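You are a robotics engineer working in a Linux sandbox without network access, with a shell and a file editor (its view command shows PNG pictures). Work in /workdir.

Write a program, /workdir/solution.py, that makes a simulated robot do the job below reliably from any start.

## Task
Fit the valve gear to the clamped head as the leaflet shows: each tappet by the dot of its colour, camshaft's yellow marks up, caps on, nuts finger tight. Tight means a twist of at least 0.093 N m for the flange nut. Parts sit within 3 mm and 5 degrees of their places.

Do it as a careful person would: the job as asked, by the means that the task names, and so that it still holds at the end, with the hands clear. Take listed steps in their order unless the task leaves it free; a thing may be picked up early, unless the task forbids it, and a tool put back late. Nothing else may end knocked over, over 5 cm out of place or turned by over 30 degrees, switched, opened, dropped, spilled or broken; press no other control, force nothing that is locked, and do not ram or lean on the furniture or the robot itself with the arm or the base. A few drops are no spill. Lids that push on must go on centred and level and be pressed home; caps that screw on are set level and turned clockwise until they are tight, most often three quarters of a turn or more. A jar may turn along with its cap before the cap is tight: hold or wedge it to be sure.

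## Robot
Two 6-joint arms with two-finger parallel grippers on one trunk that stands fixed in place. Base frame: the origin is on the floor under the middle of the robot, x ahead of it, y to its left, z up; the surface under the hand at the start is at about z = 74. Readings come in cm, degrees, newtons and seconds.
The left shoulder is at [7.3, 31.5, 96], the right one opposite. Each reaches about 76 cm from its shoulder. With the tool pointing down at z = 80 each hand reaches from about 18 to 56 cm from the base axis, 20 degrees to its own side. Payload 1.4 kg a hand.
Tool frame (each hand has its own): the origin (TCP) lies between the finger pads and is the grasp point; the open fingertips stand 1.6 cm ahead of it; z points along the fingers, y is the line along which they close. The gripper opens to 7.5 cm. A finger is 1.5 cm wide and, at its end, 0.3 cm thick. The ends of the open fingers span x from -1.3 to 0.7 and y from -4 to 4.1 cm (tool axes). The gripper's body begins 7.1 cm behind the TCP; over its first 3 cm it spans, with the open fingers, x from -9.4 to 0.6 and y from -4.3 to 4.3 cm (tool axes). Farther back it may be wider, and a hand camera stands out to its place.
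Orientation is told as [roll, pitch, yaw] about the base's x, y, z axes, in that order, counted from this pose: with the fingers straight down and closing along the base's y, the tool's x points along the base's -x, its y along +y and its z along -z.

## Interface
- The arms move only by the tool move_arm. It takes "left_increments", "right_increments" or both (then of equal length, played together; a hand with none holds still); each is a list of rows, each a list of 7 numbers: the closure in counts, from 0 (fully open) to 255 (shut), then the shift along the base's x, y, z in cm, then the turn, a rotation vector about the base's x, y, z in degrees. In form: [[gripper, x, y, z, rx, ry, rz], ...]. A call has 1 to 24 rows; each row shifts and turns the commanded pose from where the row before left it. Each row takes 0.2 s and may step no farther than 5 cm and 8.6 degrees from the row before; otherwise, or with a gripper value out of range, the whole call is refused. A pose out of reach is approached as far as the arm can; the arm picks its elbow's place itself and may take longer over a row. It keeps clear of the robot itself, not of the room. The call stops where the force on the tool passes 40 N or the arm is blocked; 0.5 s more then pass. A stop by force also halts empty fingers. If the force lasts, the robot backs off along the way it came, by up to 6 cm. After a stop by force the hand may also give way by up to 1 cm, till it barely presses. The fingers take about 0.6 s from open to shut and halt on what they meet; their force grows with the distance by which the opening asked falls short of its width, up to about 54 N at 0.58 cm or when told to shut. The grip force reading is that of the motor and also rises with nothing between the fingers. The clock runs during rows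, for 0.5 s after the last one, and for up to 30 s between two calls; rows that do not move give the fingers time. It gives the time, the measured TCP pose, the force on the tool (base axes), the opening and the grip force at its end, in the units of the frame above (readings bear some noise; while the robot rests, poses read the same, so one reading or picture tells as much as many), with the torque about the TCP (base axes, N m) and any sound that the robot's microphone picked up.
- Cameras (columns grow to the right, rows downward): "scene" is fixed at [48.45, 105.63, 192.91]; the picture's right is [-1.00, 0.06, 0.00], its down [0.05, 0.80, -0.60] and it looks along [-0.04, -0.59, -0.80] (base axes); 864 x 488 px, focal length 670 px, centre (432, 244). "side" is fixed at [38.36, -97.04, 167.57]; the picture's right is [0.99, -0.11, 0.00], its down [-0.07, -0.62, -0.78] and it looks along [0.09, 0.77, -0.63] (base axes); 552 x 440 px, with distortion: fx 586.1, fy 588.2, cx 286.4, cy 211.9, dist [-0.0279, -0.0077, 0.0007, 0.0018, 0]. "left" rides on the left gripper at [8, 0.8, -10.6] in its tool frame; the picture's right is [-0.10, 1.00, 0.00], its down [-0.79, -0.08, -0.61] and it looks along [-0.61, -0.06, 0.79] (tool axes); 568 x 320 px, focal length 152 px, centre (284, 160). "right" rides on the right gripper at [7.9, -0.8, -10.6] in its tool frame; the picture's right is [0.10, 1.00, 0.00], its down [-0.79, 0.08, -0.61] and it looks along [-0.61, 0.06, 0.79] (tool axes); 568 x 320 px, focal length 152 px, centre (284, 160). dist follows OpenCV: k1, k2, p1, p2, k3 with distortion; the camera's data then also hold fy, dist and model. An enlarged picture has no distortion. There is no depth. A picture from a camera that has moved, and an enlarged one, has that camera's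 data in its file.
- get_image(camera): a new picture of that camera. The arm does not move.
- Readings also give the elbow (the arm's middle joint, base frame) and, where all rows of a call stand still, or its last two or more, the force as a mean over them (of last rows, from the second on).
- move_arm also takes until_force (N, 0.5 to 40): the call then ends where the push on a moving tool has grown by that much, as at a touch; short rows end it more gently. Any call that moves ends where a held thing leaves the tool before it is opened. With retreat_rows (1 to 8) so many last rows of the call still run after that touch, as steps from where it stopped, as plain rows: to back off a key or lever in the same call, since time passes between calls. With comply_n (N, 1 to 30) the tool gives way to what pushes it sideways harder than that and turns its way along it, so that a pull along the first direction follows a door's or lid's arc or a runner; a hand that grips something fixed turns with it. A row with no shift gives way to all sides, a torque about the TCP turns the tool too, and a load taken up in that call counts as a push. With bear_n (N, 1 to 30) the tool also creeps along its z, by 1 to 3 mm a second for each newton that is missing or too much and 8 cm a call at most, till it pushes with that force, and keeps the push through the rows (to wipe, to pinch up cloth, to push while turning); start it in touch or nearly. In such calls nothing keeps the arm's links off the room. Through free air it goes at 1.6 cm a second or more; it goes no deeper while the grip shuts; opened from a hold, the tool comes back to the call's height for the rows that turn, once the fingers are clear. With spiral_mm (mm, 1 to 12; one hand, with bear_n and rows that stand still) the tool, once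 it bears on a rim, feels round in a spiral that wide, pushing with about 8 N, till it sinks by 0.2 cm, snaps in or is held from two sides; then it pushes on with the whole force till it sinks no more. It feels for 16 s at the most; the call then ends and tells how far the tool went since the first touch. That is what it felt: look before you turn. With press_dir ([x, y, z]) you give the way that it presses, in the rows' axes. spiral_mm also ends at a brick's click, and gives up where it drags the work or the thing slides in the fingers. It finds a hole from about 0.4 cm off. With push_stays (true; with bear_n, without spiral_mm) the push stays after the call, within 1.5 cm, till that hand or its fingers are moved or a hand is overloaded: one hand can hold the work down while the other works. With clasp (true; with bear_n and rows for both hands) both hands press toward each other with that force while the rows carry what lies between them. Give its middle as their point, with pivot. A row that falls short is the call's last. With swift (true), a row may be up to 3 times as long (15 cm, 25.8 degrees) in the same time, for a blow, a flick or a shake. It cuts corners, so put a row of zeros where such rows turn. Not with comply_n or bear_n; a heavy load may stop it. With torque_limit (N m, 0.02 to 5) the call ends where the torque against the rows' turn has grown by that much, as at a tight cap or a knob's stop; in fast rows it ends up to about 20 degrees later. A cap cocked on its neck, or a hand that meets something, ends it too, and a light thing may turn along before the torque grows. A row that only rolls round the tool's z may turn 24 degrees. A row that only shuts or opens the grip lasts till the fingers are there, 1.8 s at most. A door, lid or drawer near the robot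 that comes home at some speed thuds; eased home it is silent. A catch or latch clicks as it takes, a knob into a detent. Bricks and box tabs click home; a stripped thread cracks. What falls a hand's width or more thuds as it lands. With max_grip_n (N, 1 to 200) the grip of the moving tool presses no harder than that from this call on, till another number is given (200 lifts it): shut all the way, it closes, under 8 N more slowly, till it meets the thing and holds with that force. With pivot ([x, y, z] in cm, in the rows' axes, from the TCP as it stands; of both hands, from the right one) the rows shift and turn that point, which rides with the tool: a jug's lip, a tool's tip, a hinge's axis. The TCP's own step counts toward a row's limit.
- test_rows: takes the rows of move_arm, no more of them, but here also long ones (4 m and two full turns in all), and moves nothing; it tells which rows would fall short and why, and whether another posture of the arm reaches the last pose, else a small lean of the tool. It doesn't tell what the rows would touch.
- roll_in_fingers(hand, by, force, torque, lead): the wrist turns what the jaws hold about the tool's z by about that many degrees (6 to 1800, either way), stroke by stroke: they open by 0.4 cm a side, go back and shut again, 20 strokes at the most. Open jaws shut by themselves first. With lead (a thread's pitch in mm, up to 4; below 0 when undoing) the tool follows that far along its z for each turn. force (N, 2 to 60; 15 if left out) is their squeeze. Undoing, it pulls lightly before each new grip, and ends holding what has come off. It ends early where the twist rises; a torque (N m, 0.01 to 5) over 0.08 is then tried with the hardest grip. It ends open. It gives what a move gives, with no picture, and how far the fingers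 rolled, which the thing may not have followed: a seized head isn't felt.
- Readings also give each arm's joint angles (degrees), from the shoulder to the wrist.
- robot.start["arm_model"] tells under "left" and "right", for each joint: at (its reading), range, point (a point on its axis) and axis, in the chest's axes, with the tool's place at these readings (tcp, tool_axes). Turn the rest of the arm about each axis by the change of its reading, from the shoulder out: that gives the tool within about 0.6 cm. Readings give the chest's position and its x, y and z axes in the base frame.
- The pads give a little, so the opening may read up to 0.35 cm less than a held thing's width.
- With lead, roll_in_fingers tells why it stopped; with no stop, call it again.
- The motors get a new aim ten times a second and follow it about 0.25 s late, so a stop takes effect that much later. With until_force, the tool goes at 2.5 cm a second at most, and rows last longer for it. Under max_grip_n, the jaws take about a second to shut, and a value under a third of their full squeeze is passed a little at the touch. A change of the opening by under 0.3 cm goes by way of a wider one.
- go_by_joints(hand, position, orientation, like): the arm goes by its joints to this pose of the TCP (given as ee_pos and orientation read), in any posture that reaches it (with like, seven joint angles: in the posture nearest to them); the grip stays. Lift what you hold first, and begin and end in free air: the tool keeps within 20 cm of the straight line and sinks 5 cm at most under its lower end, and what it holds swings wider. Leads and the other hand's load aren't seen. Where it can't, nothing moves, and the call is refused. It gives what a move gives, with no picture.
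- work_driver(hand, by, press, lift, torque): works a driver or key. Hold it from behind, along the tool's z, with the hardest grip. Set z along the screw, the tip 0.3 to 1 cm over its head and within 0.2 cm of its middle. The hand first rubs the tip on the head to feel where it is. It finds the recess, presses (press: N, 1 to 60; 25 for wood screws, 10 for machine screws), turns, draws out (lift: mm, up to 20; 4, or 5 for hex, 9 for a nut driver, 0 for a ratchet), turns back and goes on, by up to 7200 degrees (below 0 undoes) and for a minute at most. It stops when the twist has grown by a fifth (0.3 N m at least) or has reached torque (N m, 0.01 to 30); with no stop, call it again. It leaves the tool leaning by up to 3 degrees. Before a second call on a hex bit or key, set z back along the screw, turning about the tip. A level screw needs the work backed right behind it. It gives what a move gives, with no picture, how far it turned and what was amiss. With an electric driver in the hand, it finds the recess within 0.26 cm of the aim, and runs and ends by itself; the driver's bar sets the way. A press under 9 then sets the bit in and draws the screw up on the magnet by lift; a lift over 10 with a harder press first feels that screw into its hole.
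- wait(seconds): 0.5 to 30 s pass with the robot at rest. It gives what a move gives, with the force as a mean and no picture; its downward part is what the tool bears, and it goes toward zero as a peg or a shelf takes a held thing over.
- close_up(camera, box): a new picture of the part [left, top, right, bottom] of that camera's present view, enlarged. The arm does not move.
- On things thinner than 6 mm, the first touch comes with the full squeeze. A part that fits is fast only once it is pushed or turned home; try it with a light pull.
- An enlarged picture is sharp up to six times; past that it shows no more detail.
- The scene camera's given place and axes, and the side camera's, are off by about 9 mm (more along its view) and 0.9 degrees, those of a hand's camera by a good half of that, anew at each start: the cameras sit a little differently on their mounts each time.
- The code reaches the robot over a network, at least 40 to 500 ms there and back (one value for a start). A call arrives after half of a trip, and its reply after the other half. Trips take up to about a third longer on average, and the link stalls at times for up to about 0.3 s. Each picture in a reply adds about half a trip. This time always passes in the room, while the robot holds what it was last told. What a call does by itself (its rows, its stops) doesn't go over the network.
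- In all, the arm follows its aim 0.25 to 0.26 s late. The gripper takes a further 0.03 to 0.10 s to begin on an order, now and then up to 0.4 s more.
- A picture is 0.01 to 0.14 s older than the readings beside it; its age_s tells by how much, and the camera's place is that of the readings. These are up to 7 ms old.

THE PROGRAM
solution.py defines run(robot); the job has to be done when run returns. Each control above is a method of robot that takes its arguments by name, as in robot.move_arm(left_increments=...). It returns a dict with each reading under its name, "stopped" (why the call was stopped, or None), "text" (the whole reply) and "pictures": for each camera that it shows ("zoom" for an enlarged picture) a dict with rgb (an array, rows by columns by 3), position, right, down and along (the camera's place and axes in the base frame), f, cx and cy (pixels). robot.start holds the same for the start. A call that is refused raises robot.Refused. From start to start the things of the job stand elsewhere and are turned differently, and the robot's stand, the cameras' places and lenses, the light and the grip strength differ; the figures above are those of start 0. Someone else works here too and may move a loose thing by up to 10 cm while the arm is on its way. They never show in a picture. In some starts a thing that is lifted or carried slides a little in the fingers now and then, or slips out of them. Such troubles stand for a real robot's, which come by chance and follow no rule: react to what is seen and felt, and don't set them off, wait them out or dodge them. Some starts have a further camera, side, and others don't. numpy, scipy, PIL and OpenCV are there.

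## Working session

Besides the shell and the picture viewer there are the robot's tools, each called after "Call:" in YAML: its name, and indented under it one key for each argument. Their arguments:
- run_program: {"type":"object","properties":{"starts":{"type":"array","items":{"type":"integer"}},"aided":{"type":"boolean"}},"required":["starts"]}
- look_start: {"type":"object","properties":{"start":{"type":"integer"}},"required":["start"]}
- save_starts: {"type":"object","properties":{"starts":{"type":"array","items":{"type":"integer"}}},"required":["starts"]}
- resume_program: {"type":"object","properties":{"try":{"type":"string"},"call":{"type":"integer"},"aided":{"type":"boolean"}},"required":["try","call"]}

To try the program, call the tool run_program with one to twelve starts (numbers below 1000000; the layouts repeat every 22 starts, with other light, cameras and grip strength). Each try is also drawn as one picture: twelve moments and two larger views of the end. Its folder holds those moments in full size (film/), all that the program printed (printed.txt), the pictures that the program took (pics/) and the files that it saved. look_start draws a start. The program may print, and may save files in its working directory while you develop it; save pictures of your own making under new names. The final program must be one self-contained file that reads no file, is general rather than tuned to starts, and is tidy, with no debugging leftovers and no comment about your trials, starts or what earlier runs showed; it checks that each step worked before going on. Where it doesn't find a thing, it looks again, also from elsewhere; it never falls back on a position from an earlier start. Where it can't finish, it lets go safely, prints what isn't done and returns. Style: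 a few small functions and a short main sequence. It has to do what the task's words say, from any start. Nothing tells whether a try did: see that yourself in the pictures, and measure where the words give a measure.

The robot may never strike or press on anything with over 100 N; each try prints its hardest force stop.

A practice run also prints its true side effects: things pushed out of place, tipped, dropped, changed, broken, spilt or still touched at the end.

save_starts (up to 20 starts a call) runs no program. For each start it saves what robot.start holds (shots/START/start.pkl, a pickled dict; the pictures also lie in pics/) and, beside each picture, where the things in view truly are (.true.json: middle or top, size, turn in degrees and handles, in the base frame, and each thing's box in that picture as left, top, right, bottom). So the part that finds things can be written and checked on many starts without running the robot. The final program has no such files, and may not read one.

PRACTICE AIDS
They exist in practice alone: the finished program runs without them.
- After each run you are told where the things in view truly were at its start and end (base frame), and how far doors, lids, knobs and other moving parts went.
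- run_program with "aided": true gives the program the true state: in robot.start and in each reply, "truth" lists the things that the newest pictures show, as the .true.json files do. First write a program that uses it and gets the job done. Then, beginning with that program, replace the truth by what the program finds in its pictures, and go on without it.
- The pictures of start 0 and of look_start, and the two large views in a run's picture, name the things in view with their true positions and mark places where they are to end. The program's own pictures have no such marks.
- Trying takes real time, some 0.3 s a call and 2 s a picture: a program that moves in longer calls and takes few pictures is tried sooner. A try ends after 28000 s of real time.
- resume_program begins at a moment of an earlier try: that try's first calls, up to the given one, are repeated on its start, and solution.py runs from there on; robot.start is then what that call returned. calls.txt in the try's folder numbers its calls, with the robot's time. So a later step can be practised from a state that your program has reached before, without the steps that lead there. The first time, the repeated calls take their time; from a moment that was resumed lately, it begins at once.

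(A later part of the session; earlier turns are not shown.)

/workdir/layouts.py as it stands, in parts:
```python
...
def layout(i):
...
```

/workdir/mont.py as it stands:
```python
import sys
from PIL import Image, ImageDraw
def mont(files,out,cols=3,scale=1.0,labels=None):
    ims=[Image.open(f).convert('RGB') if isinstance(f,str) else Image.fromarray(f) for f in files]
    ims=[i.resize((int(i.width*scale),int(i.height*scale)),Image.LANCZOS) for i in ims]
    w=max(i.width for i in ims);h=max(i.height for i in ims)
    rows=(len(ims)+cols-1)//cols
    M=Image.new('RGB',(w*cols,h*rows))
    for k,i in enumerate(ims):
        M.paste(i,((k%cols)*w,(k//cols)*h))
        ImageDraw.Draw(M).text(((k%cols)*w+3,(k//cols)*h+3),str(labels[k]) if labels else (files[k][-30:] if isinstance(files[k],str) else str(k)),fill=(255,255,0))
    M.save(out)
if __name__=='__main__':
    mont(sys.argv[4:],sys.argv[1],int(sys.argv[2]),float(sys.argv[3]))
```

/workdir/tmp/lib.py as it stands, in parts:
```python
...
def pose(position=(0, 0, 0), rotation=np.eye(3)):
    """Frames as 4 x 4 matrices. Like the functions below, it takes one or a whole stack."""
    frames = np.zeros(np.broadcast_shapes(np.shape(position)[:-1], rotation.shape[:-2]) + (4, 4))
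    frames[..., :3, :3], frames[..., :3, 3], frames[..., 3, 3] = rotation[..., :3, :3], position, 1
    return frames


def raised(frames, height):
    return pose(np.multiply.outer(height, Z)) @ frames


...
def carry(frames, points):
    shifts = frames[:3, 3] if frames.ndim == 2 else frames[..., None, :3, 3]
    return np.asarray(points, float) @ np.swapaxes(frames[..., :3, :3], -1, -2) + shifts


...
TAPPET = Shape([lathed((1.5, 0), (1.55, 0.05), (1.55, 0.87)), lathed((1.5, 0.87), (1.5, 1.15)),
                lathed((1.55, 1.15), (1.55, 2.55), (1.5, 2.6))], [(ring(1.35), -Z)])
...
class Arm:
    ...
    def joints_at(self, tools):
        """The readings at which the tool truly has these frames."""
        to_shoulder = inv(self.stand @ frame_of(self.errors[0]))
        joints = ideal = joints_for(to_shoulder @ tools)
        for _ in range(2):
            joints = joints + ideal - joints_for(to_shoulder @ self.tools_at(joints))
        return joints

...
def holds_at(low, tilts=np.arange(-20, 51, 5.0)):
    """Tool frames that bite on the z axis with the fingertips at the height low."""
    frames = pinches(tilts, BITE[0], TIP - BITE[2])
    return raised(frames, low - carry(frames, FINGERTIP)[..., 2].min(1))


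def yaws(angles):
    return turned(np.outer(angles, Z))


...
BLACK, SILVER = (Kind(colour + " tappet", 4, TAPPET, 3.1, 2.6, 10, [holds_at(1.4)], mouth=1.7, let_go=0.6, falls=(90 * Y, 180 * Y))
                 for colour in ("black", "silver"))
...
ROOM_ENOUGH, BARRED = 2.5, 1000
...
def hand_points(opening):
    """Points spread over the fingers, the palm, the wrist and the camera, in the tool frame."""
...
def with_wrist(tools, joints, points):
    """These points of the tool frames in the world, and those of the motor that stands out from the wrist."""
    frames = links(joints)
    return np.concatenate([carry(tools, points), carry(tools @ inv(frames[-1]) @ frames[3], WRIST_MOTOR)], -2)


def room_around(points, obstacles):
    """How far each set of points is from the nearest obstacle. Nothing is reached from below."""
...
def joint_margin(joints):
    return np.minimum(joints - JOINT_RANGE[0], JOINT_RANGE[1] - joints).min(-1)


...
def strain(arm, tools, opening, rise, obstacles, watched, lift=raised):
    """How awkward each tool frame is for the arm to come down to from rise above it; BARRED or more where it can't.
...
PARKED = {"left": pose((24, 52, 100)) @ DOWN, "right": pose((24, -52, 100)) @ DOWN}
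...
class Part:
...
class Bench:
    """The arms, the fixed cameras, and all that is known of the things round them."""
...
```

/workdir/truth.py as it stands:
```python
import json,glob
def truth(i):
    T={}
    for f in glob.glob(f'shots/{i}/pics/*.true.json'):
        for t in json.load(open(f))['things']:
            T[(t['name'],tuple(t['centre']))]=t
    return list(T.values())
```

```bash
cd /workdir && sed -n 110,241p src/e_find.py; cat tmp/p1.txt tmp/p2.txt | cut -c1-400
```

```text
    guess = pose(18 * X)
    steps = combinations(spread(10, 1), spread(16, 1), [0], [0], [0], spread(24, 3))
    sights = [(view, LEAFLET) for view in views]
    frame = guess @ frame_of(search_shape(sights, guess, steps, 1.0, guess))
    return fit_shape(sights, frame, [2, 2, 0, 0, 0, 4], cell=1.0)[0]


def dot_shades(view):
    """How bright each dot is against the green strip beside it; not a number where the view doesn't show both."""
    beside = DOTS + np.outer(np.tile((1.3, -1.3), 4), Y)
    dots, strips = view.colours(view.project(np.array([DOTS, beside])))
    return np.where(view.shows(DOTS + 0.15 * Z) & (greenness(strips) > 0.15), dots[:, 1] / strips[:, 1], np.nan)


def outline(view, things, swell=0.0):
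    """Which pixels show any of these shapes with their frames, grown by swell."""
    mask = np.zeros(view.rgb.shape[:2], np.uint8)
    for shape, frame in things:
        for corners, _ in shape.pieces:
            corners = carry(frame, corners)
            hull = cv2.convexHull(np.clip(view.project(corners), -9999, 9999).astype(np.int32))
            cv2.fillConvexPoly(mask, hull, 1)
            cv2.polylines(mask, [hull], True, 1, int(min(2 * swell / view.pixel_at(corners), 60)) + 1)
    return mask > 0


def brass_agrees(view, shape, frame, spots):
    """For each of the shape's spots that faces the view, whether it is as yellow or as plain as it should be."""
    points, facings, yellow = map(np.array, zip(*spots))
    points, facings = carry(frame, points + 0.1 * facings), facings @ frame[:3, :3].T
    shown = view.shows(points) & ~shape.hides(frame, view.eye, points, 0) & (angle_between(view.eye - points, facings) < 65)
    brass = cv2.dilate(view.bench_and_brass[1].astype(np.uint8), np.ones((5, 5)))
    return ((view.colours(view.project(points)[None], brass)[0] > 0) == yellow)[shown]


def tappet_kind(view, frame):
    """A tappet's top may glare and its side mirrors the bench, so its darkest and brightest spots are taken together."""
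    bench, brass = view.bench_and_brass
    own = view.rgb[outline(view, [(TAPPET, frame)]) & ~outline(view, view.screens, 0.2) & ~brass, 1]
    if not len(own):
        return SILVER
    shade = np.sqrt(np.percentile(own, (10, 90)).prod()) / np.median(view.rgb[bench, 1])
    return BLACK if shade < 0.58 else SILVER


def fit_loose(view, kind, guess, reach, swivel):
    """Fits a small part that rests within reach of the guess. Returns the weight of the evidence, its frame and its match."""
    swivel *= len(kind.ways(kind.stance(guess)[0])) < 12
    cell, pivot = max(reach / 7, 0.12), pose(carry(guess, kind.height / 2 * Z))
    steps = combinations(*[spread(reach, cell)] * 2, [0], [0], [0], spread(swivel, 6))
    frame, match = fit_shape([(view, kind.shape)], guess, [0.5, 0.5, 0.1, 0, 0, swivel / 3], pivot, steps, cell)
    evidence = max(match - 0.3, 0) * edges_seen(view, kind.shape, frame)[2].sum()
    if kind.shape is TAPPET and not brass_agrees(view, TAPPET, frame, TAPPET_ENDS).all():
        evidence /= 2
    return evidence, frame, match


def fit_lies(view, kind, pixel, ground=0.0):
    """Fits of a small part whose middle shows at about this pixel, for every way that it can rest."""
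    for lie, lying in enumerate(kind.lies):
        place = np.r_[view.at_height(pixel, ground + carry(lying, 0.6 * kind.height * Z)[2])[:2], ground]
        for yaw, roll in product(range(0, 360 // len(kind.ways(lie)), 45), (0, 30)[:1 + (kind is NUTS)]):
            yield fit_loose(view, kind, pose(place, turn(yaw * Z)) @ lying @ turned(roll * Z), 0.5 * kind.height, 24)


def blobs_in(view):
    """Small things on the bench that aren't among the view's screens: the kinds each may be, its pixel, and all such pixels."""
    (bench, brass), covered = view.bench_and_brass, outline(view, view.screens, 0.3)
    for kinds, blobs, largest in (([NUTS], brass, 2.3), ([SILVER, CAPS], ~bench, 7)):
        blobs = cv2.morphologyEx((blobs & ~covered).astype(np.uint8), cv2.MORPH_OPEN, np.ones((3, 3)))
        _, _, boxes, middles = cv2.connectedComponentsWithStats(blobs)
        for area, middle, place in zip(boxes[1:, 4], middles[1:], view.at_height(middles[1:], 1.0)):
            clear = angle_between(view.eye - place, Z) < 62 and (np.abs(place[:2]) < (34, 66)).all()
            if clear and 0.3 < area * (view.pixel_at(place) / kinds[0].height) ** 2 < largest:
                yield kinds, middle, blobs


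def identify(view, kinds, pixel, blobs):
    """The kind and frame of the part that shows as the blob at this pixel, or None."""
    fits = [(evidence * (1 if kind.stance(frame)[0] else FAVOUR), kind, frame) for kind in kinds
            for evidence, frame, match in fit_lies(view, kind, pixel) if match > GOOD_MATCH]
    if not fits:
        return None
    _, kind, frame = max(fits, key=lambda fit: fit[0])
    points = carry(frame, kind.shape.points)
    inside, near, around = (outline(view, [(kind.shape, frame)], swell) for swell in (0, 0.25, 0.8))
    around &= ~near & ~outline(view, view.screens, 0.3)
    in_sight = view.holds(view.project(points), 0).mean() > 0.9 and view.shows(points).mean() > 0.5
    if in_sight and blobs[inside].mean() > 0.25 and blobs[around].sum() < 0.3 * around.sum():
        return tappet_kind(view, frame) if kind is SILVER else kind, kind.settled(frame)
    return None


def spot_parts(look, area, known):
    """The kinds and frames of the small parts in this area that aren't known yet. look(points, screens) takes a picture."""
    wide = look(area, known)
    for kinds, pixel, _ in blobs_in(wide):
        place = wide.at_height(pixel, 1.0)
        if wide.shows(place[None])[0]:
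            close = look(place + block((-4, 4), (-4, 4), [0]), wide.screens)
            blobs = [blob for blob in blobs_in(close) if blob[0] == kinds and norm(close.at_height(blob[1], 1.0) - place) < 1.5]
            found = identify(close, *blobs[0]) if blobs else None
            if found:
                wide.screens.append((found[0].shape, found[1]))
                yield found


def row_of_lobes(view, axes):
    """Of these frames, shifted along their y, the one at which the picture is dark like the row of lobes."""
    ys = spread(32, 0.25)
    lobes = (np.abs(spread(17.5, 0.25)[:, None] - BORES).min(1) < 0.65).astype(np.float32)
    shades = np.where(outline(view, view.screens), np.log(120), view.shades[0][..., 0])
    rows = sum(view.colours(view.project(carry(axes, block([x], ys, [0.5]))), shades) for x in (-0.5, 0.5))
    scores = cv2.filter2D(rows, -1, (lobes.mean() - lobes)[None]) * (np.abs(ys) < 15)
    best, along = np.unravel_index(scores.argmax(), scores.shape)
    return axes[best] @ pose(ys[along] * Y)


def find_camshaft(view):
    """The camshaft's frame, on its rest or in front of the head, or None."""
    steps = combinations(spread(0.9, 0.3), spread(0.9, 0.3), [0], [0], [0], spread(2, 1))
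    on_bench = frame_of(combinations(spread(10, 0.5) - 19, [0], [2], [0], [0], spread(30, 1.5)))
    for axis in (pose(REST_MIDDLE + ON_REST * Z), row_of_lobes(view, on_bench)):
        if view.shows(carry(axis, block([0], (-22, -20, 20, 22), [1]))).all():
            fits = [fit_shape([(view, CAMSHAFT)], axis @ turned(end * Z) @ turned(roll * Y), [1, 1, 0.3, 1, 15, 2], axis, steps, 0.3)
                    for end in (0, 180) for roll in range(0, 360, 45)]
            scores = [match + (np.where(brass_agrees(view, CAMSHAFT, frame, MARKS), 0.04, -0.1).sum() if match > 0.55 else 0) for frame, match in fits]
            if max(scores) > 0.72:
                return fits[np.argmax(scores)][0]
    return None
```

```bash
cd /workdir && python3 mont.py tmp/o.png 3 0.6 runs/034_start54/pics/000_scene.png runs/034_start54/keep/0060_identify.jpg runs/034_start54/keep/0177_identify.jpg runs/034_start54/keep/0197_identify.jpg runs/034_start54/keep/0136_identify.jpg runs/034_start54/keep/0201_identify.jpg runs/034_start54/keep/0437_measure.jpg runs/034_start54/keep/0296_measure.jpg runs/034_start54/keep/0307_refit.jpg; cat tmp/p1.txt tmp/p2.txt | cut -c1-400
```

```text
(no output)
```

View /workdir/tmp/o.png

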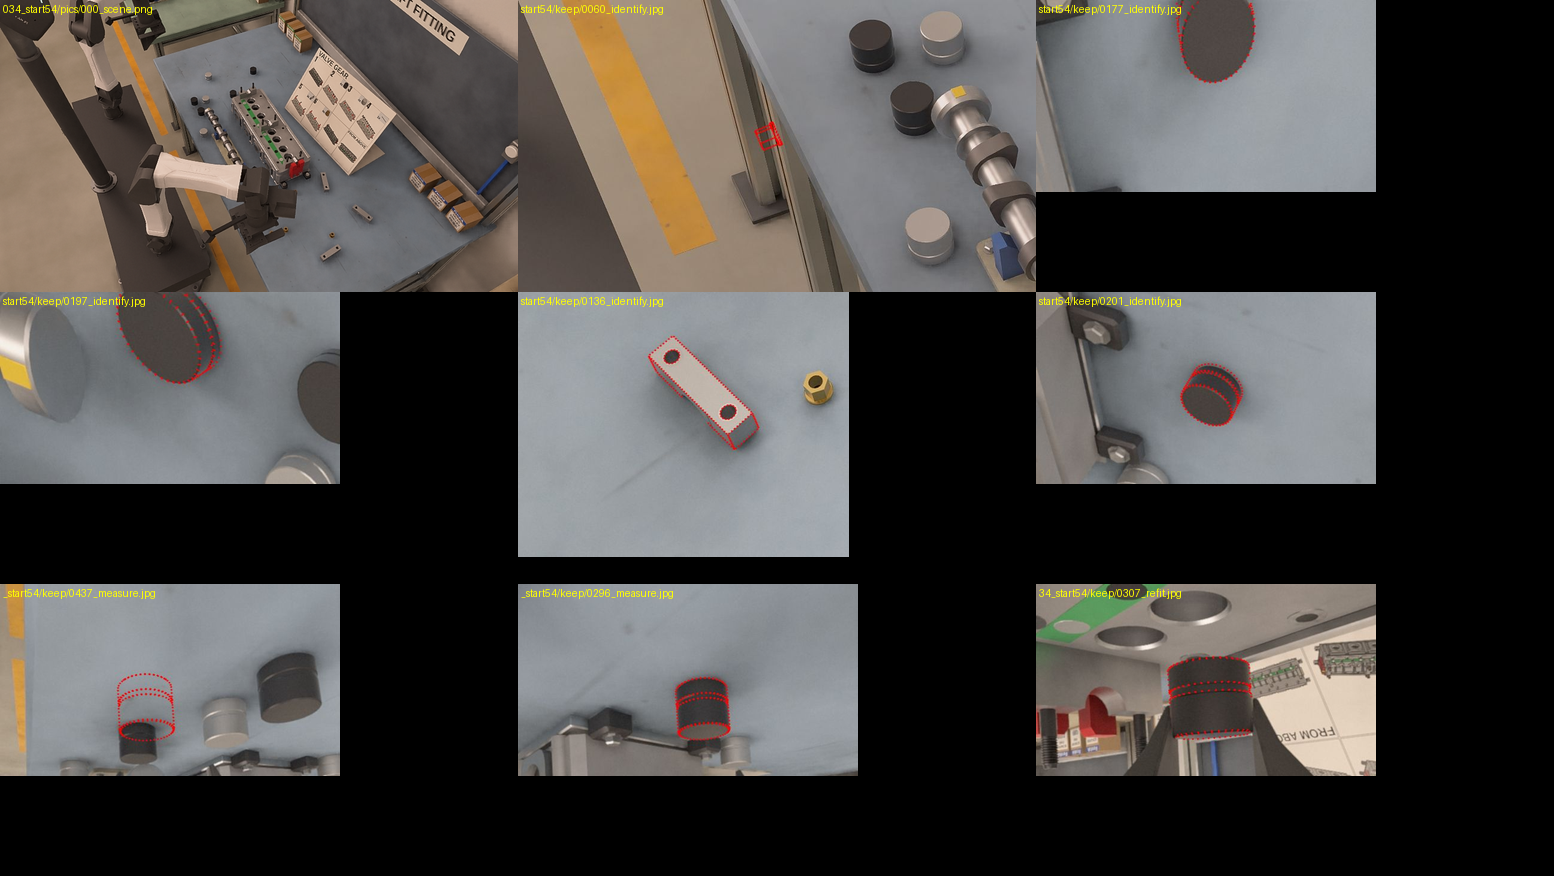

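```bash
cd /workdir && cat tmp/p1.txt tmp/p2.txt | cut -c1-400; cat layouts.py; cat > tmp/seat1.py <<'E'
import sys;sys.path.insert(0,'/workdir')
from layouts import *
import tmp.lib as lib
np.set_printoptions(precision=2,suppress=True,linewidth=220)
for i in (4,10):
    r,H,L,P=layout(i);b=Bench(r);b.head=H;b.leaflet=L
    for a in b.arms: a.stand=pose(-H)@a.stand;a.joints=a.joints_at(pose(-H)@PARKED[a.side])
    b.parts=[Part(BLACK,pose((0,y,6.4))) for y in(-11.9,-6.7,6.7,11.9,-16)]
    for y in (-2.6,2.6,16,-6.7):
      k=SILVER;frames=pose((0,y,6.4))@k.turns
      for a in b.arms:
        T=raised(frames,k.let_go)[:,None]@k.holds
        things=[t for t in b.things() if abs(t[1][1,3]-y)>.1 or t[0] is not TAPPET]
        c=strain(a,T,k.width+k.ease,k.mouth+2-k.let_go,things,np.array([0,y,8.6]))
        f,h=np.unravel_index(c.argmin(),c.shape);t=T[f,h]
        pts=hand_points(k.width+k.ease);rm=room_around(carry(t,pts)[:,None],things)
        print(i,y,a.side,'%.2f'%c.min(),(c<BARRED).sum(),'yaw',f*10,'tilt',h*5-20,a.joints_at(t).round(),'room',rm.min().round(2),pts[rm.argmin()],'wrist',room_around(with_wrist(t,a.joints_at(t),pts[:0]),things).round(2))
E
python3 tmp/seat1.py
```

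```text
11 [ 48.5 -20. ] |bla R |bla R |bla R |bla L |sil R |sil R |sil L (-20,29,0) R |sil L |cam R |cap R |cap R |cap R~-27/0.34 (-11,-37,0) R |nut R 180 |nut R 180 |nut R 120 |nut R (-11,-29,0) R 120 |nut R 180 |nut R 180 45s
"""Development: the true layouts as world frames."""
from tmp.lib import *
from truth import truth
import pickle,os
np.set_printoptions(precision=2,suppress=True,linewidth=220)
I=np.eye(4)
HEADS={4:(53.5,5),14:(48.5,5),16:(48.5,10)}
class R: pass
def layout(i):
    T=truth(i);c=[t for t in T if t['name']=='camshaft'][0]
    H=np.array([*HEADS.get(i%22,(c['centre'][0]+17,c['centre'][1]+.7)),74.])
    r=R();r.start=pickle.load(open(f'/workdir/shots/{i}/start.pkl','rb'))
    f=f'/workdir/tmp/leaf{i%22}.pkl'
    if not os.path.exists(f):
        V=[View(r.start['pictures'][k]) for k in r.start['pictures'] if k in('scene','side')]
        for v in V: v.frame=pose(-H)@v.frame;place_view(v,4);v.screens=[(HEAD,I)]
        pickle.dump(find_leaflet(V[:1])[0],open(f,'wb'))
    P=[]
    for t in T:
        n=t['name'];p=np.array(t['centre'])-H
        if n=='camshaft': F=pose(p,turn(Z*(t['yaw']+90))@turn(Y*t['tilt']))@pose(.7*Y)
        else: F=pose(p*[1,1,0],turn(Z*(t['yaw']+90*('cap' in n))))
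        P.append((n,F))
    return r,H,pickle.load(open(f,'rb')),P
4 -2.6 left 1106.22 0 yaw 270 tilt 30 [-25.  63.  41.  62. -27.  61.] room -0.01 [ 0.6 -2.7 -1.2] wrist 2.5
4 -2.6 right 1049.87 0 yaw 80 tilt 35 [ 29.  60.  48.  48.  26. -45.] room 0.05 [-4.15  2.95 -1.8 ] wrist 2.5
4 2.6 left 1.69 8 yaw 90 tilt -15 [ -16.   56.   57.   63.  -14. -107.] room 0.3 [-0.75 -2.19  1.6 ] wrist 2.5
4 2.6 right 1320.74 0 yaw 50 tilt 40 [ 37.  55.  63.  23.   9. -10.] room -0.22 [ 0.02 -2.47  0.  ] wrist 2.5
4 16 left 1.32 100 yaw 280 tilt 15 [-10.  51.  61.  62. -14.  69.] room 0.3 [ 0.6  -2.19  1.6 ] wrist 2.5
4 16 right 1923.00 0 yaw 30 tilt 30 [48. 79. 14. 58. -9. 16.] room 0.11 [-1.24  2.28  1.1 ] wrist 2.5
4 -6.7 left 1.44 59 yaw 330 tilt 30 [-34.  54.  59.  37.   2.  -4.] room 0.3 [ 0.6  -2.19  1.6 ] wrist 2.5
4 -6.7 right 1.30 74 yaw 30 tilt 25 [31. 55. 57. 43. -0.  1.] room 0.3 [ 0.6  -2.19  1.6 ] wrist 2.5
10 -2.6 left 1320.74 0 yaw 310 tilt 40 [-29.  60.  53.  29. -13.  16.] room -0.22 [0.02 2.47 0.  ] wrist 2.5
10 -2.6 right 1141.37 0 yaw 70 tilt 40 [ 22.  60.  50.  40.  29. -41.] room -0.04 [-1.73  2.36  0.6 ] wrist 2.5
10 2.6 left 1141.37 0 yaw 290 tilt 40 [-22.  60.  50.  40. -29.  41.] room -0.04 [-1.73 -2.36  0.6 ] wrist 2.5
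10 2.6 right 1320.74 0 yaw 50 tilt 40 [ 29.  60.  53.  29.  13. -16.] room -0.22 [ 0.02 -2.47  0.  ] wrist 2.5
10 16 left 2.00 28 yaw 40 tilt 35 [-21.  55.  58.  48.  30. -56.] room 0.22 [-1.74  2.47  0.  ] wrist 2.5
10 16 right 1923.00 0 yaw 20 tilt 30 [ 43.  79.  14.  59. -11.  20.] room 0.11 [-1.24  2.28  1.1 ] wrist 2.5
10 -6.7 left 2.50 16 yaw 320 tilt 40 [-34.  66.  41.  33.  -4.   4.] room 0.3 [ 0.6  -2.19  1.6 ] wrist 2.5
10 -6.7 right 1.46 54 yaw 20 tilt 30 [24. 55. 57. 37. -2.  4.] room 0.3 [ 0.6  -2.19  1.6 ] wrist 2.5
```

```bash
cd /workdir && cat src/c_shapes.py | sed -n 1,125p; diff tmp/src_032/f_plan.py src/f_plan.py | head -60; cat tmp/p1.txt tmp/p2.txt | cut -c1-400
```

```text
# ---------------------------------------------------------------- shapes

class Shape:
    """Convex pieces, and lines drawn on them as (points, the way they face). Points are spread along all edges,
    but not within a hollow of the given radius round the y axis."""

    def __init__(self, pieces, lines=(), spacing=0.2, hollow=0.0):
        hulls = [ConvexHull(piece) for piece in pieces]
        self.pieces = [(hull.points[hull.vertices], np.unique(hull.equations.round(4), axis=0)) for hull in hulls]
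        edges = [(a, b, facing, facing) for line, facing in lines for a, b in zip(line, line[1:])]
        for hull in hulls:
            for i, k in np.argwhere(hull.neighbors > np.arange(hull.nsimplex)[:, None]):
                faces = hull.equations[[i, hull.neighbors[i, k]], :3]
                if faces[0] @ faces[1] < 0.9999:
                    edges.append((*hull.points[np.delete(hull.simplices[i], k)], *faces))
        edges = np.array(edges, float)
        counts = np.maximum(np.round(norm(edges[:, 1] - edges[:, 0], axis=1) / spacing), 1).astype(int)
        edges = np.repeat(edges, counts, axis=0)
        steps = (edges[:, 1] - edges[:, 0]) / np.repeat(counts, counts)[:, None]
        points = edges[:, 0] + steps * np.concatenate([np.arange(n) + 0.5 for n in counts])[:, None]
        solid = norm(points[:, ::2], axis=1) >= hollow
        self.steps, self.points, self.faces = steps[solid], points[solid], edges[solid, 2:]
        bends = angle_between(self.faces[:, 0], self.faces[:, 1])
        self.drawn, self.sharp = bends < 0.1, (bends > 25) | (bends < 0.1)

    def box(self, frame, margin):
        """The corners of a box round the shape at this frame."""
        return carry(frame, block(*np.c_[self.points.min(0) - margin, self.points.max(0) + margin]))

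    def hides(self, frame, eye, points, swell):
        """Which points lie behind this shape, grown by swell, as seen from the eye."""
        eye, points = carry(inv(frame), eye), carry(inv(frame), points)
        hidden = np.zeros(len(points), bool)
        for _, planes in self.pieces:
            slopes = (points - eye) @ planes[:, :3].T + 1e-9
            crossings = (swell - eye @ planes[:, :3].T - planes[:, 3]) / slopes
            enters = np.where(slopes < 0, crossings, 0).max(1)
            hidden |= enters < np.where(slopes > 0, crossings, 1).min(1, initial=1)
        return hidden


def block(xs, ys, zs):
    return combinations(xs, ys, zs)


def ring(radius, centre=(0, 0, 0), sides=40):
    """A level polygon round a circle, with its first corner repeated at the end."""
    angles = np.linspace(0, 2 * np.pi, sides + 1)
    return np.c_[np.cos(angles), np.sin(angles), 0 * angles] * radius / np.cos(np.pi / sides) + centre


def lathed(*profile, centre=(0, 0), sides=40):
    """An upright round piece from pairs of radius and height."""
    return np.vstack([ring(radius, (*centre, z), sides)[1:] for radius, z in profile])


def along_y(piece):
    return piece @ turn(-90 * X).T


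FINGER_PROFILE = np.array([(1.6, -0.75, 0.29), (-1.1, -3.4, 0.76), (-2.4, -4.8, 1.3), (-3.5, -6.8, 1.76),
                           (-4.6, -9.4, 2.8), (-7.0, -9.4, 2.8)])  # z, back edge, thickness
TIP, FINGER_FRONT = 1.6, 0.6
FINGERTIP = block((FINGER_PROFILE[0, 1], FINGER_FRONT), [0], [TIP])
PALM = block((-9.4, 0.6), (-4.5, 4.5), (-6, -10))


@lru_cache
def hand_shape(opening):
    rungs = [block((back, FINGER_FRONT), (opening / 2, opening / 2 + thickness), [z])
             for z, back, thickness in FINGER_PROFILE]
    pieces = [np.vstack(rungs[a:b]) * (1, side, 1) for a, b in ((0, 2), (1, 4), (3, 6)) for side in (-1, 1)]
    return Shape(pieces + [PALM], spacing=9)


def finger_outline(opening):
    """The edges of the fingers that the hand's camera sees against the background."""
    lines = [[(FINGER_FRONT, thickness, z) for z, _, thickness in FINGER_PROFILE[[0, 1, 3]]]]
    lines += [[(FINGER_FRONT, 0.03, TIP), (FINGER_FRONT, 0.17, TIP)]]
    lines += [[(-1.1, 0.01, 1.24), (-3.4, 0.1, -1.64)]] * (opening > 3.5)
    return Shape([], [((line + Y * opening / 2) * (1, side, 1), X - Z) for line in lines for side in (-1, 1)])


TAPPET = Shape([lathed((1.5, 0), (1.55, 0.05), (1.55, 0.87)), lathed((1.5, 0.87), (1.5, 1.15)),
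                lathed((1.55, 1.15), (1.55, 2.55), (1.5, 2.6))], [(ring(1.35), -Z)])
ARCH = [(ring(1.2, sides=24)[:13] @ turn(90 * X).T + 0.9 * side * Y, side * Y) for side in (-1, 1)]
ARCH += 3 * [(block([x], (-0.9, 0.9), [0]), -Z) for x in (-1.2, 1.2)]  # thrice, as these tell best which side is up
CAP = Shape([block((-3.8, 3.8), (-0.9, 0.9), (0, 2))],
            ARCH + [(ring(0.45, (x, 0, z), 16), (z - 1) * Z) for x in (-STUD_X, STUD_X) for z in (0, 2)], hollow=1.19)
NUT = Shape([lathed((0.85, 0), (0.85, 0.18), sides=24), lathed((0.65, 0.2), (0.65, 1.34), sides=6)],
            [(ring(0.425, 1.34 * Z, 16), Z), (ring(0.425, sides=16), -Z)], spacing=0.15)

LOBES = [along_y(np.vstack([lathed((1.58, y - 0.65), (1.58, y + 0.65), sides=24),
                            lathed((0.95, y - 0.65), (0.95, y + 0.65), centre=(0, -1.33), sides=16)])) @ turn(nose * Y).T
         for y, nose in zip(BORES, (135, -135, -45, -135, 135, 45, -45, 45))]
YELLOW_MARKS = [block((-0.45, 0.45), (-23.2, -21.45), [1.1]), block((-0.4, 0.4), (20.9, 21.85), [2.1])]
CAMSHAFT = Shape(LOBES + [along_y(lathed(*profile, sides=24)) for profile in (
    ((1.19, -21.3), (1.19, 20.45)), ((1.69, 18.03), (1.69, 18.28), (1.4, 18.5)), ((1.6, 20.45), (2.08, 20.9), (2.08, 21.85)))]
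    + [block((-0.55, 0.55), (-23.35, -21.3), (-1.1, 1.1))], [(mark[[0, 1, 3, 2, 0]], Z) for mark in YELLOW_MARKS], spacing=0.4)
REST_MIDDLE, REST_PLATE, ON_REST = -17 * X, 0.5, 3.95
REST = Shape([block((-2.9, 2.9), (-12, 12), (0, REST_PLATE))]
             + [block((-2.4, 2.4), np.array([8.6, 10]) * end, (0, 4.6)) for end in (-1, 1)]
             + [block((-2.5, 2.5), np.array([10, 11.7]) * end, (0, 1.1)) for end in (-1, 1)], spacing=9)
SHEET = block((0, 0.4), (-20.7, 20.7), (0, 30)) @ turn(30 * Y).T + 0.4 * Z
LEAFLET = Shape([SHEET], spacing=1)
LEAFLET_STAND = Shape([SHEET, block((0, 19.7), (-20.7, 20.7), (0, 0.4)),
                       np.vstack([block((0, 19), (-14.5, 14.5), [0]), block([13], (-14.5, 14.5), [22])])], spacing=99)
TRUNK = Shape([block((-8, 17), (-44, 44), (80, 87))] + [lathed((5.5, 87), (5.5, 101), centre=shoulder[:2], sides=8)
                                                        for shoulder in SHOULDERS.values()], spacing=99)

POSTS = [block(xs, (-0.9, 0.9), (DECK - BEARING, 0)) for xs in ((-3.8, -1.2), (1.2, 3.8))]
SADDLE = block((-1.2, 1.2), (-0.9, 0.9), (DECK - BEARING, -1.2))
STUDS, STUD_ENDS = ([lathed((0.4, low), (0.4, STUD_TOP - BEARING - 0.1), (0.3, STUD_TOP - BEARING), centre=(x, 0), sides=12)
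                     for x in (-STUD_X, STUD_X)] for low in (0, 2))
PEDESTAL, CAPPED = Shape(POSTS + STUDS), Shape([CAP.pieces[0][0]] + STUD_ENDS)
HEAD = Shape([block((-7.3, 7.3), (-21, 21), (0, DECK)), block((-7.9, 7.9), (-19, 19), (0, DECK - 1)),
              block((-2.3, 2.3), (-23, -21), (4, DECK + 4.1))]
             + [block((x - 1.2, x + 1.2), (-23.6, 23.6), (0, 1.6)) for x in (-4.8, 4.8)]
             + [block((x - 0.45, x + 0.45), (-20, 20), (DECK, DECK + 0.5)) for x in (-6.6, 6.6)]
             + [piece + (0, y, BEARING) for y in PEDESTALS for piece in POSTS + [SADDLE] + STUDS], spacing=9)


# ---------------------------------------------------------------- fitting a shape to a picture

def edges_seen(view, shape, frame):
3a4
> WRIST_MOTOR = combinations((-10, -7.5, -5), spread(4, 2), WRIST + np.array([-4, 4]))
12c13,14
<               combinations((7.1, 8.9, 10.8), (-2.6, 0, 2.6), (-10.4, -13.9)), combinations((2.5, 5), (-1, 1), [-12]),
---
>               carry(pose((8, 0, -10.6), turn(-38 * Y)), combinations((-1.5, 0, 1.5), spread(2.6, 1.3), (0, -1.5, -3))),
>               combinations((2.5, 5), (-1, 1), [-12]),
20a23,28
> def with_wrist(tools, joints, points):
>     """These points of the tool frames in the world, and those of the motor that stands out from the wrist."""
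>     frames = links(joints)
>     return np.concatenate([carry(tools, points), carry(tools @ inv(frames[-1]) @ frames[3], WRIST_MOTOR)], -2)
> 
> 
60,61c68,71
<         margin = joint_margin(arm.joints_at(np.stack([flat[some], lift(flat[some], rise)]))).min(0)
<         room = room_around(carry(flat[some], hand_points(opening)), obstacles)
---
>         way = np.stack([flat[some], lift(flat[some], rise / 2), lift(flat[some], rise)])
>         joints = arm.joints_at(way)
>         margin, checked = joint_margin(joints).min(0), 1 if lift is raised else 3
>         room = room_around(with_wrist(way[:checked], joints[:checked], hand_points(opening)), obstacles).min(0)
91c101
<     end_rooms = room_around(carry(ends, points), obstacles)
---
>     end_rooms = room_around(with_wrist(ends, arm.joints_at(ends), points), obstacles)
100c110
<         return (room_around(carry(tools, points), obstacles) > np.minimum(need, wanted)).all()
---
>         return (room_around(with_wrist(tools, joints, points), obstacles) > np.minimum(need, wanted)).all()
11 [ 48.5 -20. ] |bla R |bla R |bla R |bla L |sil R |sil R |sil L (-20,29,0) R |sil L |cam R |cap R |cap R |cap R~-27/0.34 (-11,-37,0) R |nut R 180 |nut R 180 |nut R 120 |nut R (-11,-29,0) R 120 |nut R 180 |nut R 180 45s
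```

```bash
cd /workdir && pkill -f plan_test; grep -n 'DECK *=\|DECK,.*=\|STUD_TOP' src/a_geo.py; cat > tmp/seat1.py <<'E'
import sys;sys.path.insert(0,'/workdir')
from layouts import *
import tmp.lib as lib
np.set_printoptions(precision=2,suppress=True,linewidth=220)
for i in (4,10,7,15,0):
    r,H,L,P=layout(i);b=Bench(r);b.head=H;b.leaflet=L
    for a in b.arms: a.stand=pose(-H)@a.stand;a.joints=a.joints_at(pose(-H)@PARKED[a.side])
    b.parts=[]
    for y in (-2.6,2.6):
     for low,lg,ease,aside in((1.4,.6,.7,0),(1.4,1.0,.7,0),(1.4,.6,.4,0),(1.7,.6,.7,0),(1.7,1.0,.4,0),(1.4,.6,.7,.3),(1.4,.6,.7,-.3),(1.7,1.0,.4,.3)):
      k=SILVER;frames=pose((0,y,6.4))@yaws(np.arange(0,360,5));out=[]
      for a in b.arms:
        T=raised(frames,lg)[:,None]@pose(aside*X)@holds_at(low)
        things=b.things()
        c=strain(a,T,k.width+ease,k.mouth+2-lg,things,np.array([0,y,8.6]))
        f,h=np.unravel_index(c.argmin(),c.shape);t=T[f,h]
        pts=hand_points(k.width+ease);rm=room_around(carry(t,pts)[:,None],things)
        out+=[a.side[0],'%.2f'%c.min(),(c<BARRED).sum(),'yaw',f*5,'tilt',h*5-20,'m%.0f'%joint_margin(a.joints_at(t)),'room',rm.min().round(2),'|']
      print(i,H[:2],y,(low,lg,ease,aside),*out)
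E
python3 tmp/seat1.py
```

```text
21:DECK = 8.1
27:STUD_X, STUD_TOP = 2.7, DECK + 5.85
4 [53.5  5. ] -2.6 (1.4, 0.6, 0.7, 0) l 1106.22 0 yaw 270 tilt 30 m18 room -0.01 | r 1024.87 0 yaw 85 tilt 35 m18 room 0.08 |
4 [53.5  5. ] -2.6 (1.4, 1.0, 0.7, 0) l 5.81 1 yaw 270 tilt 30 m17 room 0.16 | r 2.30 2 yaw 80 tilt 35 m24 room 0.2 |
4 [53.5  5. ] -2.6 (1.4, 0.6, 0.4, 0) l 1106.22 0 yaw 270 tilt 30 m18 room -0.01 | r 1005.05 0 yaw 80 tilt 35 m25 room 0.09 |
4 [53.5  5. ] -2.6 (1.7, 0.6, 0.7, 0) l 6.35 1 yaw 270 tilt 30 m17 room 0.12 | r 2.42 1 yaw 80 tilt 35 m24 room 0.18 |
4 [53.5  5. ] -2.6 (1.7, 1.0, 0.4, 0) l 1044.81 0 yaw 270 tilt 30 m16 room 0.06 | r 2.04 5 yaw 80 tilt 35 m24 room 0.26 |
4 [53.5  5. ] -2.6 (1.4, 0.6, 0.7, 0.3) l 5.22 2 yaw 270 tilt 30 m17 room 0.29 | r 1035.69 0 yaw 85 tilt 40 m28 room 0.06 |
4 [53.5  5. ] -2.6 (1.4, 0.6, 0.7, -0.3) l 1260.63 0 yaw 275 tilt 25 m14 room -0.16 | r 2.14 4 yaw 70 tilt 40 m44 room 0.24 |
4 [53.5  5. ] -2.6 (1.7, 1.0, 0.4, 0.3) l 5.42 2 yaw 270 tilt 30 m15 room 0.27 | r 2.73 2 yaw 85 tilt 35 m15 room 0.22 |
4 [53.5  5. ] 2.6 (1.4, 0.6, 0.7, 0) l 1.46 17 yaw 85 tilt -20 m15 room 0.3 | r 1311.19 0 yaw 45 tilt 35 m28 room -0.21 |
4 [53.5  5. ] 2.6 (1.4, 1.0, 0.7, 0) l 1.01 23 yaw 85 tilt -20 m15 room 0.65 | r 1283.78 0 yaw 50 tilt 45 m49 room -0.18 |
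4 [53.5  5. ] 2.6 (1.4, 0.6, 0.4, 0) l 1.46 16 yaw 85 tilt -20 m15 room 0.3 | r 1246.36 0 yaw 50 tilt 35 m27 room -0.15 |
4 [53.5  5. ] 2.6 (1.7, 0.6, 0.7, 0) l 1.06 18 yaw 85 tilt -20 m15 room 0.6 | r 1283.78 0 yaw 50 tilt 45 m49 room -0.18 |
4 [53.5  5. ] 2.6 (1.7, 1.0, 0.4, 0) l 1.02 28 yaw 85 tilt -20 m15 room 0.66 | r 1135.79 0 yaw 50 tilt 50 m57 room -0.04 |
4 [53.5  5. ] 2.6 (1.4, 0.6, 0.7, 0.3) l 1.46 17 yaw 85 tilt -20 m15 room 0.3 | r 1227.30 0 yaw 40 tilt 35 m26 room -0.13 |
4 [53.5  5. ] 2.6 (1.4, 0.6, 0.7, -0.3) l 1.48 22 yaw 85 tilt -20 m15 room 0.3 | r 1369.69 0 yaw 55 tilt 45 m49 room -0.27 |
4 [53.5  5. ] 2.6 (1.7, 1.0, 0.4, 0.3) l 0.91 20 yaw 85 tilt -20 m15 room 0.96 | r 1112.39 0 yaw 40 tilt 35 m25 room -0.01 |
10 [58.5  0. ] -2.6 (1.4, 0.6, 0.7, 0) l 1311.19 0 yaw 315 tilt 35 m17 room -0.21 | r 1033.64 0 yaw 75 tilt 40 m21 room 0.07 |
10 [58.5  0. ] -2.6 (1.4, 1.0, 0.7, 0) l 1283.78 0 yaw 310 tilt 45 m41 room -0.18 | r 1029.10 0 yaw 70 tilt 45 m37 room 0.07 |
10 [58.5  0. ] -2.6 (1.4, 0.6, 0.4, 0) l 1246.36 0 yaw 310 tilt 35 m14 room -0.15 | r 1033.64 0 yaw 75 tilt 40 m21 room 0.07 |
10 [58.5  0. ] -2.6 (1.7, 0.6, 0.7, 0) l 1283.78 0 yaw 310 tilt 45 m41 room -0.18 | r 1033.64 0 yaw 75 tilt 40 m20 room 0.07 |
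10 [58.5  0. ] -2.6 (1.7, 1.0, 0.4, 0) l 1135.79 0 yaw 310 tilt 50 m50 room -0.04 | r 3.32 1 yaw 70 tilt 45 m36 room 0.15 |
10 [58.5  0. ] -2.6 (1.4, 0.6, 0.7, 0.3) l 1227.30 0 yaw 320 tilt 35 m15 room -0.13 | r 1260.49 0 yaw 75 tilt 40 m19 room -0.16 |
10 [58.5  0. ] -2.6 (1.4, 0.6, 0.7, -0.3) l 1369.69 0 yaw 305 tilt 45 m41 room -0.27 | r 2.31 4 yaw 70 tilt 40 m29 room 0.24 |
10 [58.5  0. ] -2.6 (1.7, 1.0, 0.4, 0.3) l 1112.39 0 yaw 320 tilt 35 m14 room -0.01 | r 1087.74 0 yaw 75 tilt 45 m29 room 0.01 |
10 [58.5  0. ] 2.6 (1.4, 0.6, 0.7, 0) l 1033.64 0 yaw 285 tilt 40 m21 room 0.07 | r 1311.19 0 yaw 45 tilt 35 m17 room -0.21 |
10 [58.5  0. ] 2.6 (1.4, 1.0, 0.7, 0) l 1029.10 0 yaw 290 tilt 45 m37 room 0.07 | r 1283.78 0 yaw 50 tilt 45 m41 room -0.18 |
10 [58.5  0. ] 2.6 (1.4, 0.6, 0.4, 0) l 1033.64 0 yaw 285 tilt 40 m21 room 0.07 | r 1246.36 0 yaw 50 tilt 35 m14 room -0.15 |
10 [58.5  0. ] 2.6 (1.7, 0.6, 0.7, 0) l 1033.64 0 yaw 285 tilt 40 m20 room 0.07 | r 1283.78 0 yaw 50 tilt 45 m41 room -0.18 |
10 [58.5  0. ] 2.6 (1.7, 1.0, 0.4, 0) l 3.32 1 yaw 290 tilt 45 m36 room 0.15 | r 1135.79 0 yaw 50 tilt 50 m50 room -0.04 |
10 [58.5  0. ] 2.6 (1.4, 0.6, 0.7, 0.3) l 1260.49 0 yaw 285 tilt 40 m19 room -0.16 | r 1227.30 0 yaw 40 tilt 35 m15 room -0.13 |
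10 [58.5  0. ] 2.6 (1.4, 0.6, 0.7, -0.3) l 2.31 4 yaw 290 tilt 40 m29 room 0.24 | r 1369.69 0 yaw 55 tilt 45 m41 room -0.27 |
10 [58.5  0. ] 2.6 (1.7, 1.0, 0.4, 0.3) l 1087.74 0 yaw 285 tilt 45 m29 room 0.01 | r 1112.39 0 yaw 40 tilt 35 m14 room -0.01 |
7 [53.5  5. ] -2.6 (1.4, 0.6, 0.7, 0) l 1106.22 0 yaw 270 tilt 30 m18 room -0.01 | r 1024.87 0 yaw 85 tilt 35 m18 room 0.08 |
7 [53.5  5. ] -2.6 (1.4, 1.0, 0.7, 0) l 5.81 1 yaw 270 tilt 30 m17 room 0.16 | r 2.30 2 yaw 80 tilt 35 m24 room 0.2 |
7 [53.5  5. ] -2.6 (1.4, 0.6, 0.4, 0) l 1106.22 0 yaw 270 tilt 30 m18 room -0.01 | r 1005.05 0 yaw 80 tilt 35 m25 room 0.09 |
7 [53.5  5. ] -2.6 (1.7, 0.6, 0.7, 0) l 6.35 1 yaw 270 tilt 30 m17 room 0.12 | r 2.42 1 yaw 80 tilt 35 m24 room 0.18 |
7 [53.5  5. ] -2.6 (1.7, 1.0, 0.4, 0) l 1044.81 0 yaw 270 tilt 30 m16 room 0.06 | r 2.04 5 yaw 80 tilt 35 m24 room 0.26 |
7 [53.5  5. ] -2.6 (1.4, 0.6, 0.7, 0.3) l 5.22 2 yaw 270 tilt 30 m17 room 0.29 | r 1035.69 0 yaw 85 tilt 40 m28 room 0.06 |
7 [53.5  5. ] -2.6 (1.4, 0.6, 0.7, -0.3) l 1260.63 0 yaw 275 tilt 25 m14 room -0.16 | r 2.14 4 yaw 70 tilt 40 m44 room 0.24 |
7 [53.5  5. ] -2.6 (1.7, 1.0, 0.4, 0.3) l 5.42 2 yaw 270 tilt 30 m15 room 0.27 | r 2.73 2 yaw 85 tilt 35 m15 room 0.22 |
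7 [53.5  5. ] 2.6 (1.4, 0.6, 0.7, 0) l 1.46 17 yaw 85 tilt -20 m15 room 0.3 | r 1311.19 0 yaw 45 tilt 35 m28 room -0.21 |
7 [53.5  5. ] 2.6 (1.4, 1.0, 0.7, 0) l 1.01 23 yaw 85 tilt -20 m15 room 0.65 | r 1283.78 0 yaw 50 tilt 45 m49 room -0.18 |
7 [53.5  5. ] 2.6 (1.4, 0.6, 0.4, 0) l 1.46 16 yaw 85 tilt -20 m15 room 0.3 | r 1246.36 0 yaw 50 tilt 35 m27 room -0.15 |
7 [53.5  5. ] 2.6 (1.7, 0.6, 0.7, 0) l 1.06 18 yaw 85 tilt -20 m15 room 0.6 | r 1283.78 0 yaw 50 tilt 45 m49 room -0.18 |
7 [53.5  5. ] 2.6 (1.7, 1.0, 0.4, 0) l 1.02 28 yaw 85 tilt -20 m15 room 0.66 | r 1135.79 0 yaw 50 tilt 50 m57 room -0.04 |
7 [53.5  5. ] 2.6 (1.4, 0.6, 0.7, 0.3) l 1.46 17 yaw 85 tilt -20 m15 room 0.3 | r 1227.30 0 yaw 40 tilt 35 m26 room -0.13 |
7 [53.5  5. ] 2.6 (1.4, 0.6, 0.7, -0.3) l 1.48 22 yaw 85 tilt -20 m15 room 0.3 | r 1369.69 0 yaw 55 tilt 45 m49 room -0.27 |
7 [53.5  5. ] 2.6 (1.7, 1.0, 0.4, 0.3) l 0.91 20 yaw 85 tilt -20 m15 room 0.96 | r 1112.39 0 yaw 40 tilt 35 m25 room -0.01 |
15 [53.5  5. ] -2.6 (1.4, 0.6, 0.7, 0) l 1106.22 0 yaw 270 tilt 30 m18 room -0.01 | r 1024.87 0 yaw 85 tilt 35 m18 room 0.08 |
15 [53.5  5. ] -2.6 (1.4, 1.0, 0.7, 0) l 5.81 1 yaw 270 tilt 30 m17 room 0.16 | r 2.30 2 yaw 80 tilt 35 m24 room 0.2 |
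15 [53.5  5. ] -2.6 (1.4, 0.6, 0.4, 0) l 1106.22 0 yaw 270 tilt 30 m18 room -0.01 | r 1005.05 0 yaw 80 tilt 35 m25 room 0.09 |
15 [53.5  5. ] -2.6 (1.7, 0.6, 0.7, 0) l 6.35 1 yaw 270 tilt 30 m17 room 0.12 | r 2.42 1 yaw 80 tilt 35 m24 room 0.18 |
15 [53.5  5. ] -2.6 (1.7, 1.0, 0.4, 0) l 1044.81 0 yaw 270 tilt 30 m16 room 0.06 | r 2.04 5 yaw 80 tilt 35 m24 room 0.26 |
15 [53.5  5. ] -2.6 (1.4, 0.6, 0.7, 0.3) l 5.22 2 yaw 270 tilt 30 m17 room 0.29 | r 1035.69 0 yaw 85 tilt 40 m28 room 0.06 |
15 [53.5  5. ] -2.6 (1.4, 0.6, 0.7, -0.3) l 1260.63 0 yaw 275 tilt 25 m14 room -0.16 | r 2.14 4 yaw 70 tilt 40 m44 room 0.24 |
15 [53.5  5. ] -2.6 (1.7, 1.0, 0.4, 0.3) l 5.42 2 yaw 270 tilt 30 m15 room 0.27 | r 2.73 2 yaw 85 tilt 35 m15 room 0.22 |
15 [53.5  5. ] 2.6 (1.4, 0.6, 0.7, 0) l 1.46 17 yaw 85 tilt -20 m15 room 0.3 | r 1311.19 0 yaw 45 tilt 35 m28 room -0.21 |
15 [53.5  5. ] 2.6 (1.4, 1.0, 0.7, 0) l 1.01 23 yaw 85 tilt -20 m15 room 0.65 | r 1283.78 0 yaw 50 tilt 45 m49 room -0.18 |
15 [53.5  5. ] 2.6 (1.4, 0.6, 0.4, 0) l 1.46 16 yaw 85 tilt -20 m15 room 0.3 | r 1246.36 0 yaw 50 tilt 35 m27 room -0.15 |
15 [53.5  5. ] 2.6 (1.7, 0.6, 0.7, 0) l 1.06 18 yaw 85 tilt -20 m15 room 0.6 | r 1283.78 0 yaw 50 tilt 45 m49 room -0.18 |
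15 [53.5  5. ] 2.6 (1.7, 1.0, 0.4, 0) l 1.02 28 yaw 85 tilt -20 m15 room 0.66 | r 1135.79 0 yaw 50 tilt 50 m57 room -0.04 |
15 [53.5  5. ] 2.6 (1.4, 0.6, 0.7, 0.3) l 1.46 17 yaw 85 tilt -20 m15 room 0.3 | r 1227.30 0 yaw 40 tilt 35 m26 room -0.13 |
15 [53.5  5. ] 2.6 (1.4, 0.6, 0.7, -0.3) l 1.48 22 yaw 85 tilt -20 m15 room 0.3 | r 1369.69 0 yaw 55 tilt 45 m49 room -0.27 |
15 [53.5  5. ] 2.6 (1.7, 1.0, 0.4, 0.3) l 0.91 20 yaw 85 tilt -20 m15 room 0.96 | r 1112.39 0 yaw 40 tilt 35 m25 room -0.01 |
0 [53.5 15. ] -2.6 (1.4, 0.6, 0.7, 0) l 1.58 12 yaw 270 tilt 20 m20 room 0.29 | r 1120.76 0 yaw 65 tilt 50 m39 room -0.02 |
0 [53.5 15. ] -2.6 (1.4, 1.0, 0.7, 0) l 1.29 15 yaw 270 tilt 20 m19 room 0.43 | r 1029.10 0 yaw 70 tilt 45 m23 room 0.07 |
0 [53.5 15. ] -2.6 (1.4, 0.6, 0.4, 0) l 1.58 12 yaw 270 tilt 20 m20 room 0.29 | r 1057.37 0 yaw 65 tilt 50 m39 room 0.04 |
0 [53.5 15. ] -2.6 (1.7, 0.6, 0.7, 0) l 1.41 15 yaw 275 tilt 15 m17 room 0.39 | r 1120.76 0 yaw 65 tilt 50 m39 room -0.02 |
0 [53.5 15. ] -2.6 (1.7, 1.0, 0.4, 0) l 1.30 14 yaw 270 tilt 15 m15 room 0.61 | r 3.57 1 yaw 70 tilt 45 m23 room 0.15 |
0 [53.5 15. ] -2.6 (1.4, 0.6, 0.7, 0.3) l 1.44 29 yaw 275 tilt 20 m22 room 0.3 | r 1314.84 0 yaw 60 tilt 40 m13 room -0.21 |
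0 [53.5 15. ] -2.6 (1.4, 0.6, 0.7, -0.3) l 1.98 5 yaw 270 tilt 10 m12 room 0.3 | r 3.08 3 yaw 65 tilt 45 m30 room 0.18 |
0 [53.5 15. ] -2.6 (1.7, 1.0, 0.4, 0.3) l 1.14 28 yaw 270 tilt 20 m18 room 0.65 | r 1087.74 0 yaw 75 tilt 45 m14 room 0.01 |
0 [53.5 15. ] 2.6 (1.4, 0.6, 0.7, 0) l 1.30 51 yaw 90 tilt -10 m19 room 0.3 | r 1441.08 0 yaw 55 tilt 50 m23 room -0.34 |
0 [53.5 15. ] 2.6 (1.4, 1.0, 0.7, 0) l 0.83 57 yaw 90 tilt -10 m19 room 0.7 | r 1316.61 0 yaw 45 tilt 50 m25 room -0.22 |
0 [53.5 15. ] 2.6 (1.4, 0.6, 0.4, 0) l 1.30 50 yaw 90 tilt -10 m19 room 0.3 | r 1389.78 0 yaw 60 tilt 50 m21 room -0.29 |
0 [53.5 15. ] 2.6 (1.7, 0.6, 0.7, 0) l 0.91 53 yaw 90 tilt -10 m19 room 0.6 | r 1316.61 0 yaw 45 tilt 50 m25 room -0.22 |
0 [53.5 15. ] 2.6 (1.7, 1.0, 0.4, 0) l 0.77 63 yaw 90 tilt -10 m19 room 0.91 | r 1135.79 0 yaw 50 tilt 50 m24 room -0.04 |
0 [53.5 15. ] 2.6 (1.4, 0.6, 0.7, 0.3) l 1.30 58 yaw 90 tilt -10 m19 room 0.3 | r 1391.21 0 yaw 45 tilt 50 m23 room -0.29 |
0 [53.5 15. ] 2.6 (1.4, 0.6, 0.7, -0.3) l 1.30 42 yaw 90 tilt -10 m18 room 0.3 | r 1467.52 0 yaw 60 tilt 50 m23 room -0.37 |
0 [53.5 15. ] 2.6 (1.7, 1.0, 0.4, 0.3) l 0.74 61 yaw 90 tilt -10 m19 room 1.0 | r 1157.21 0 yaw 45 tilt 50 m22 room -0.06 |
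```

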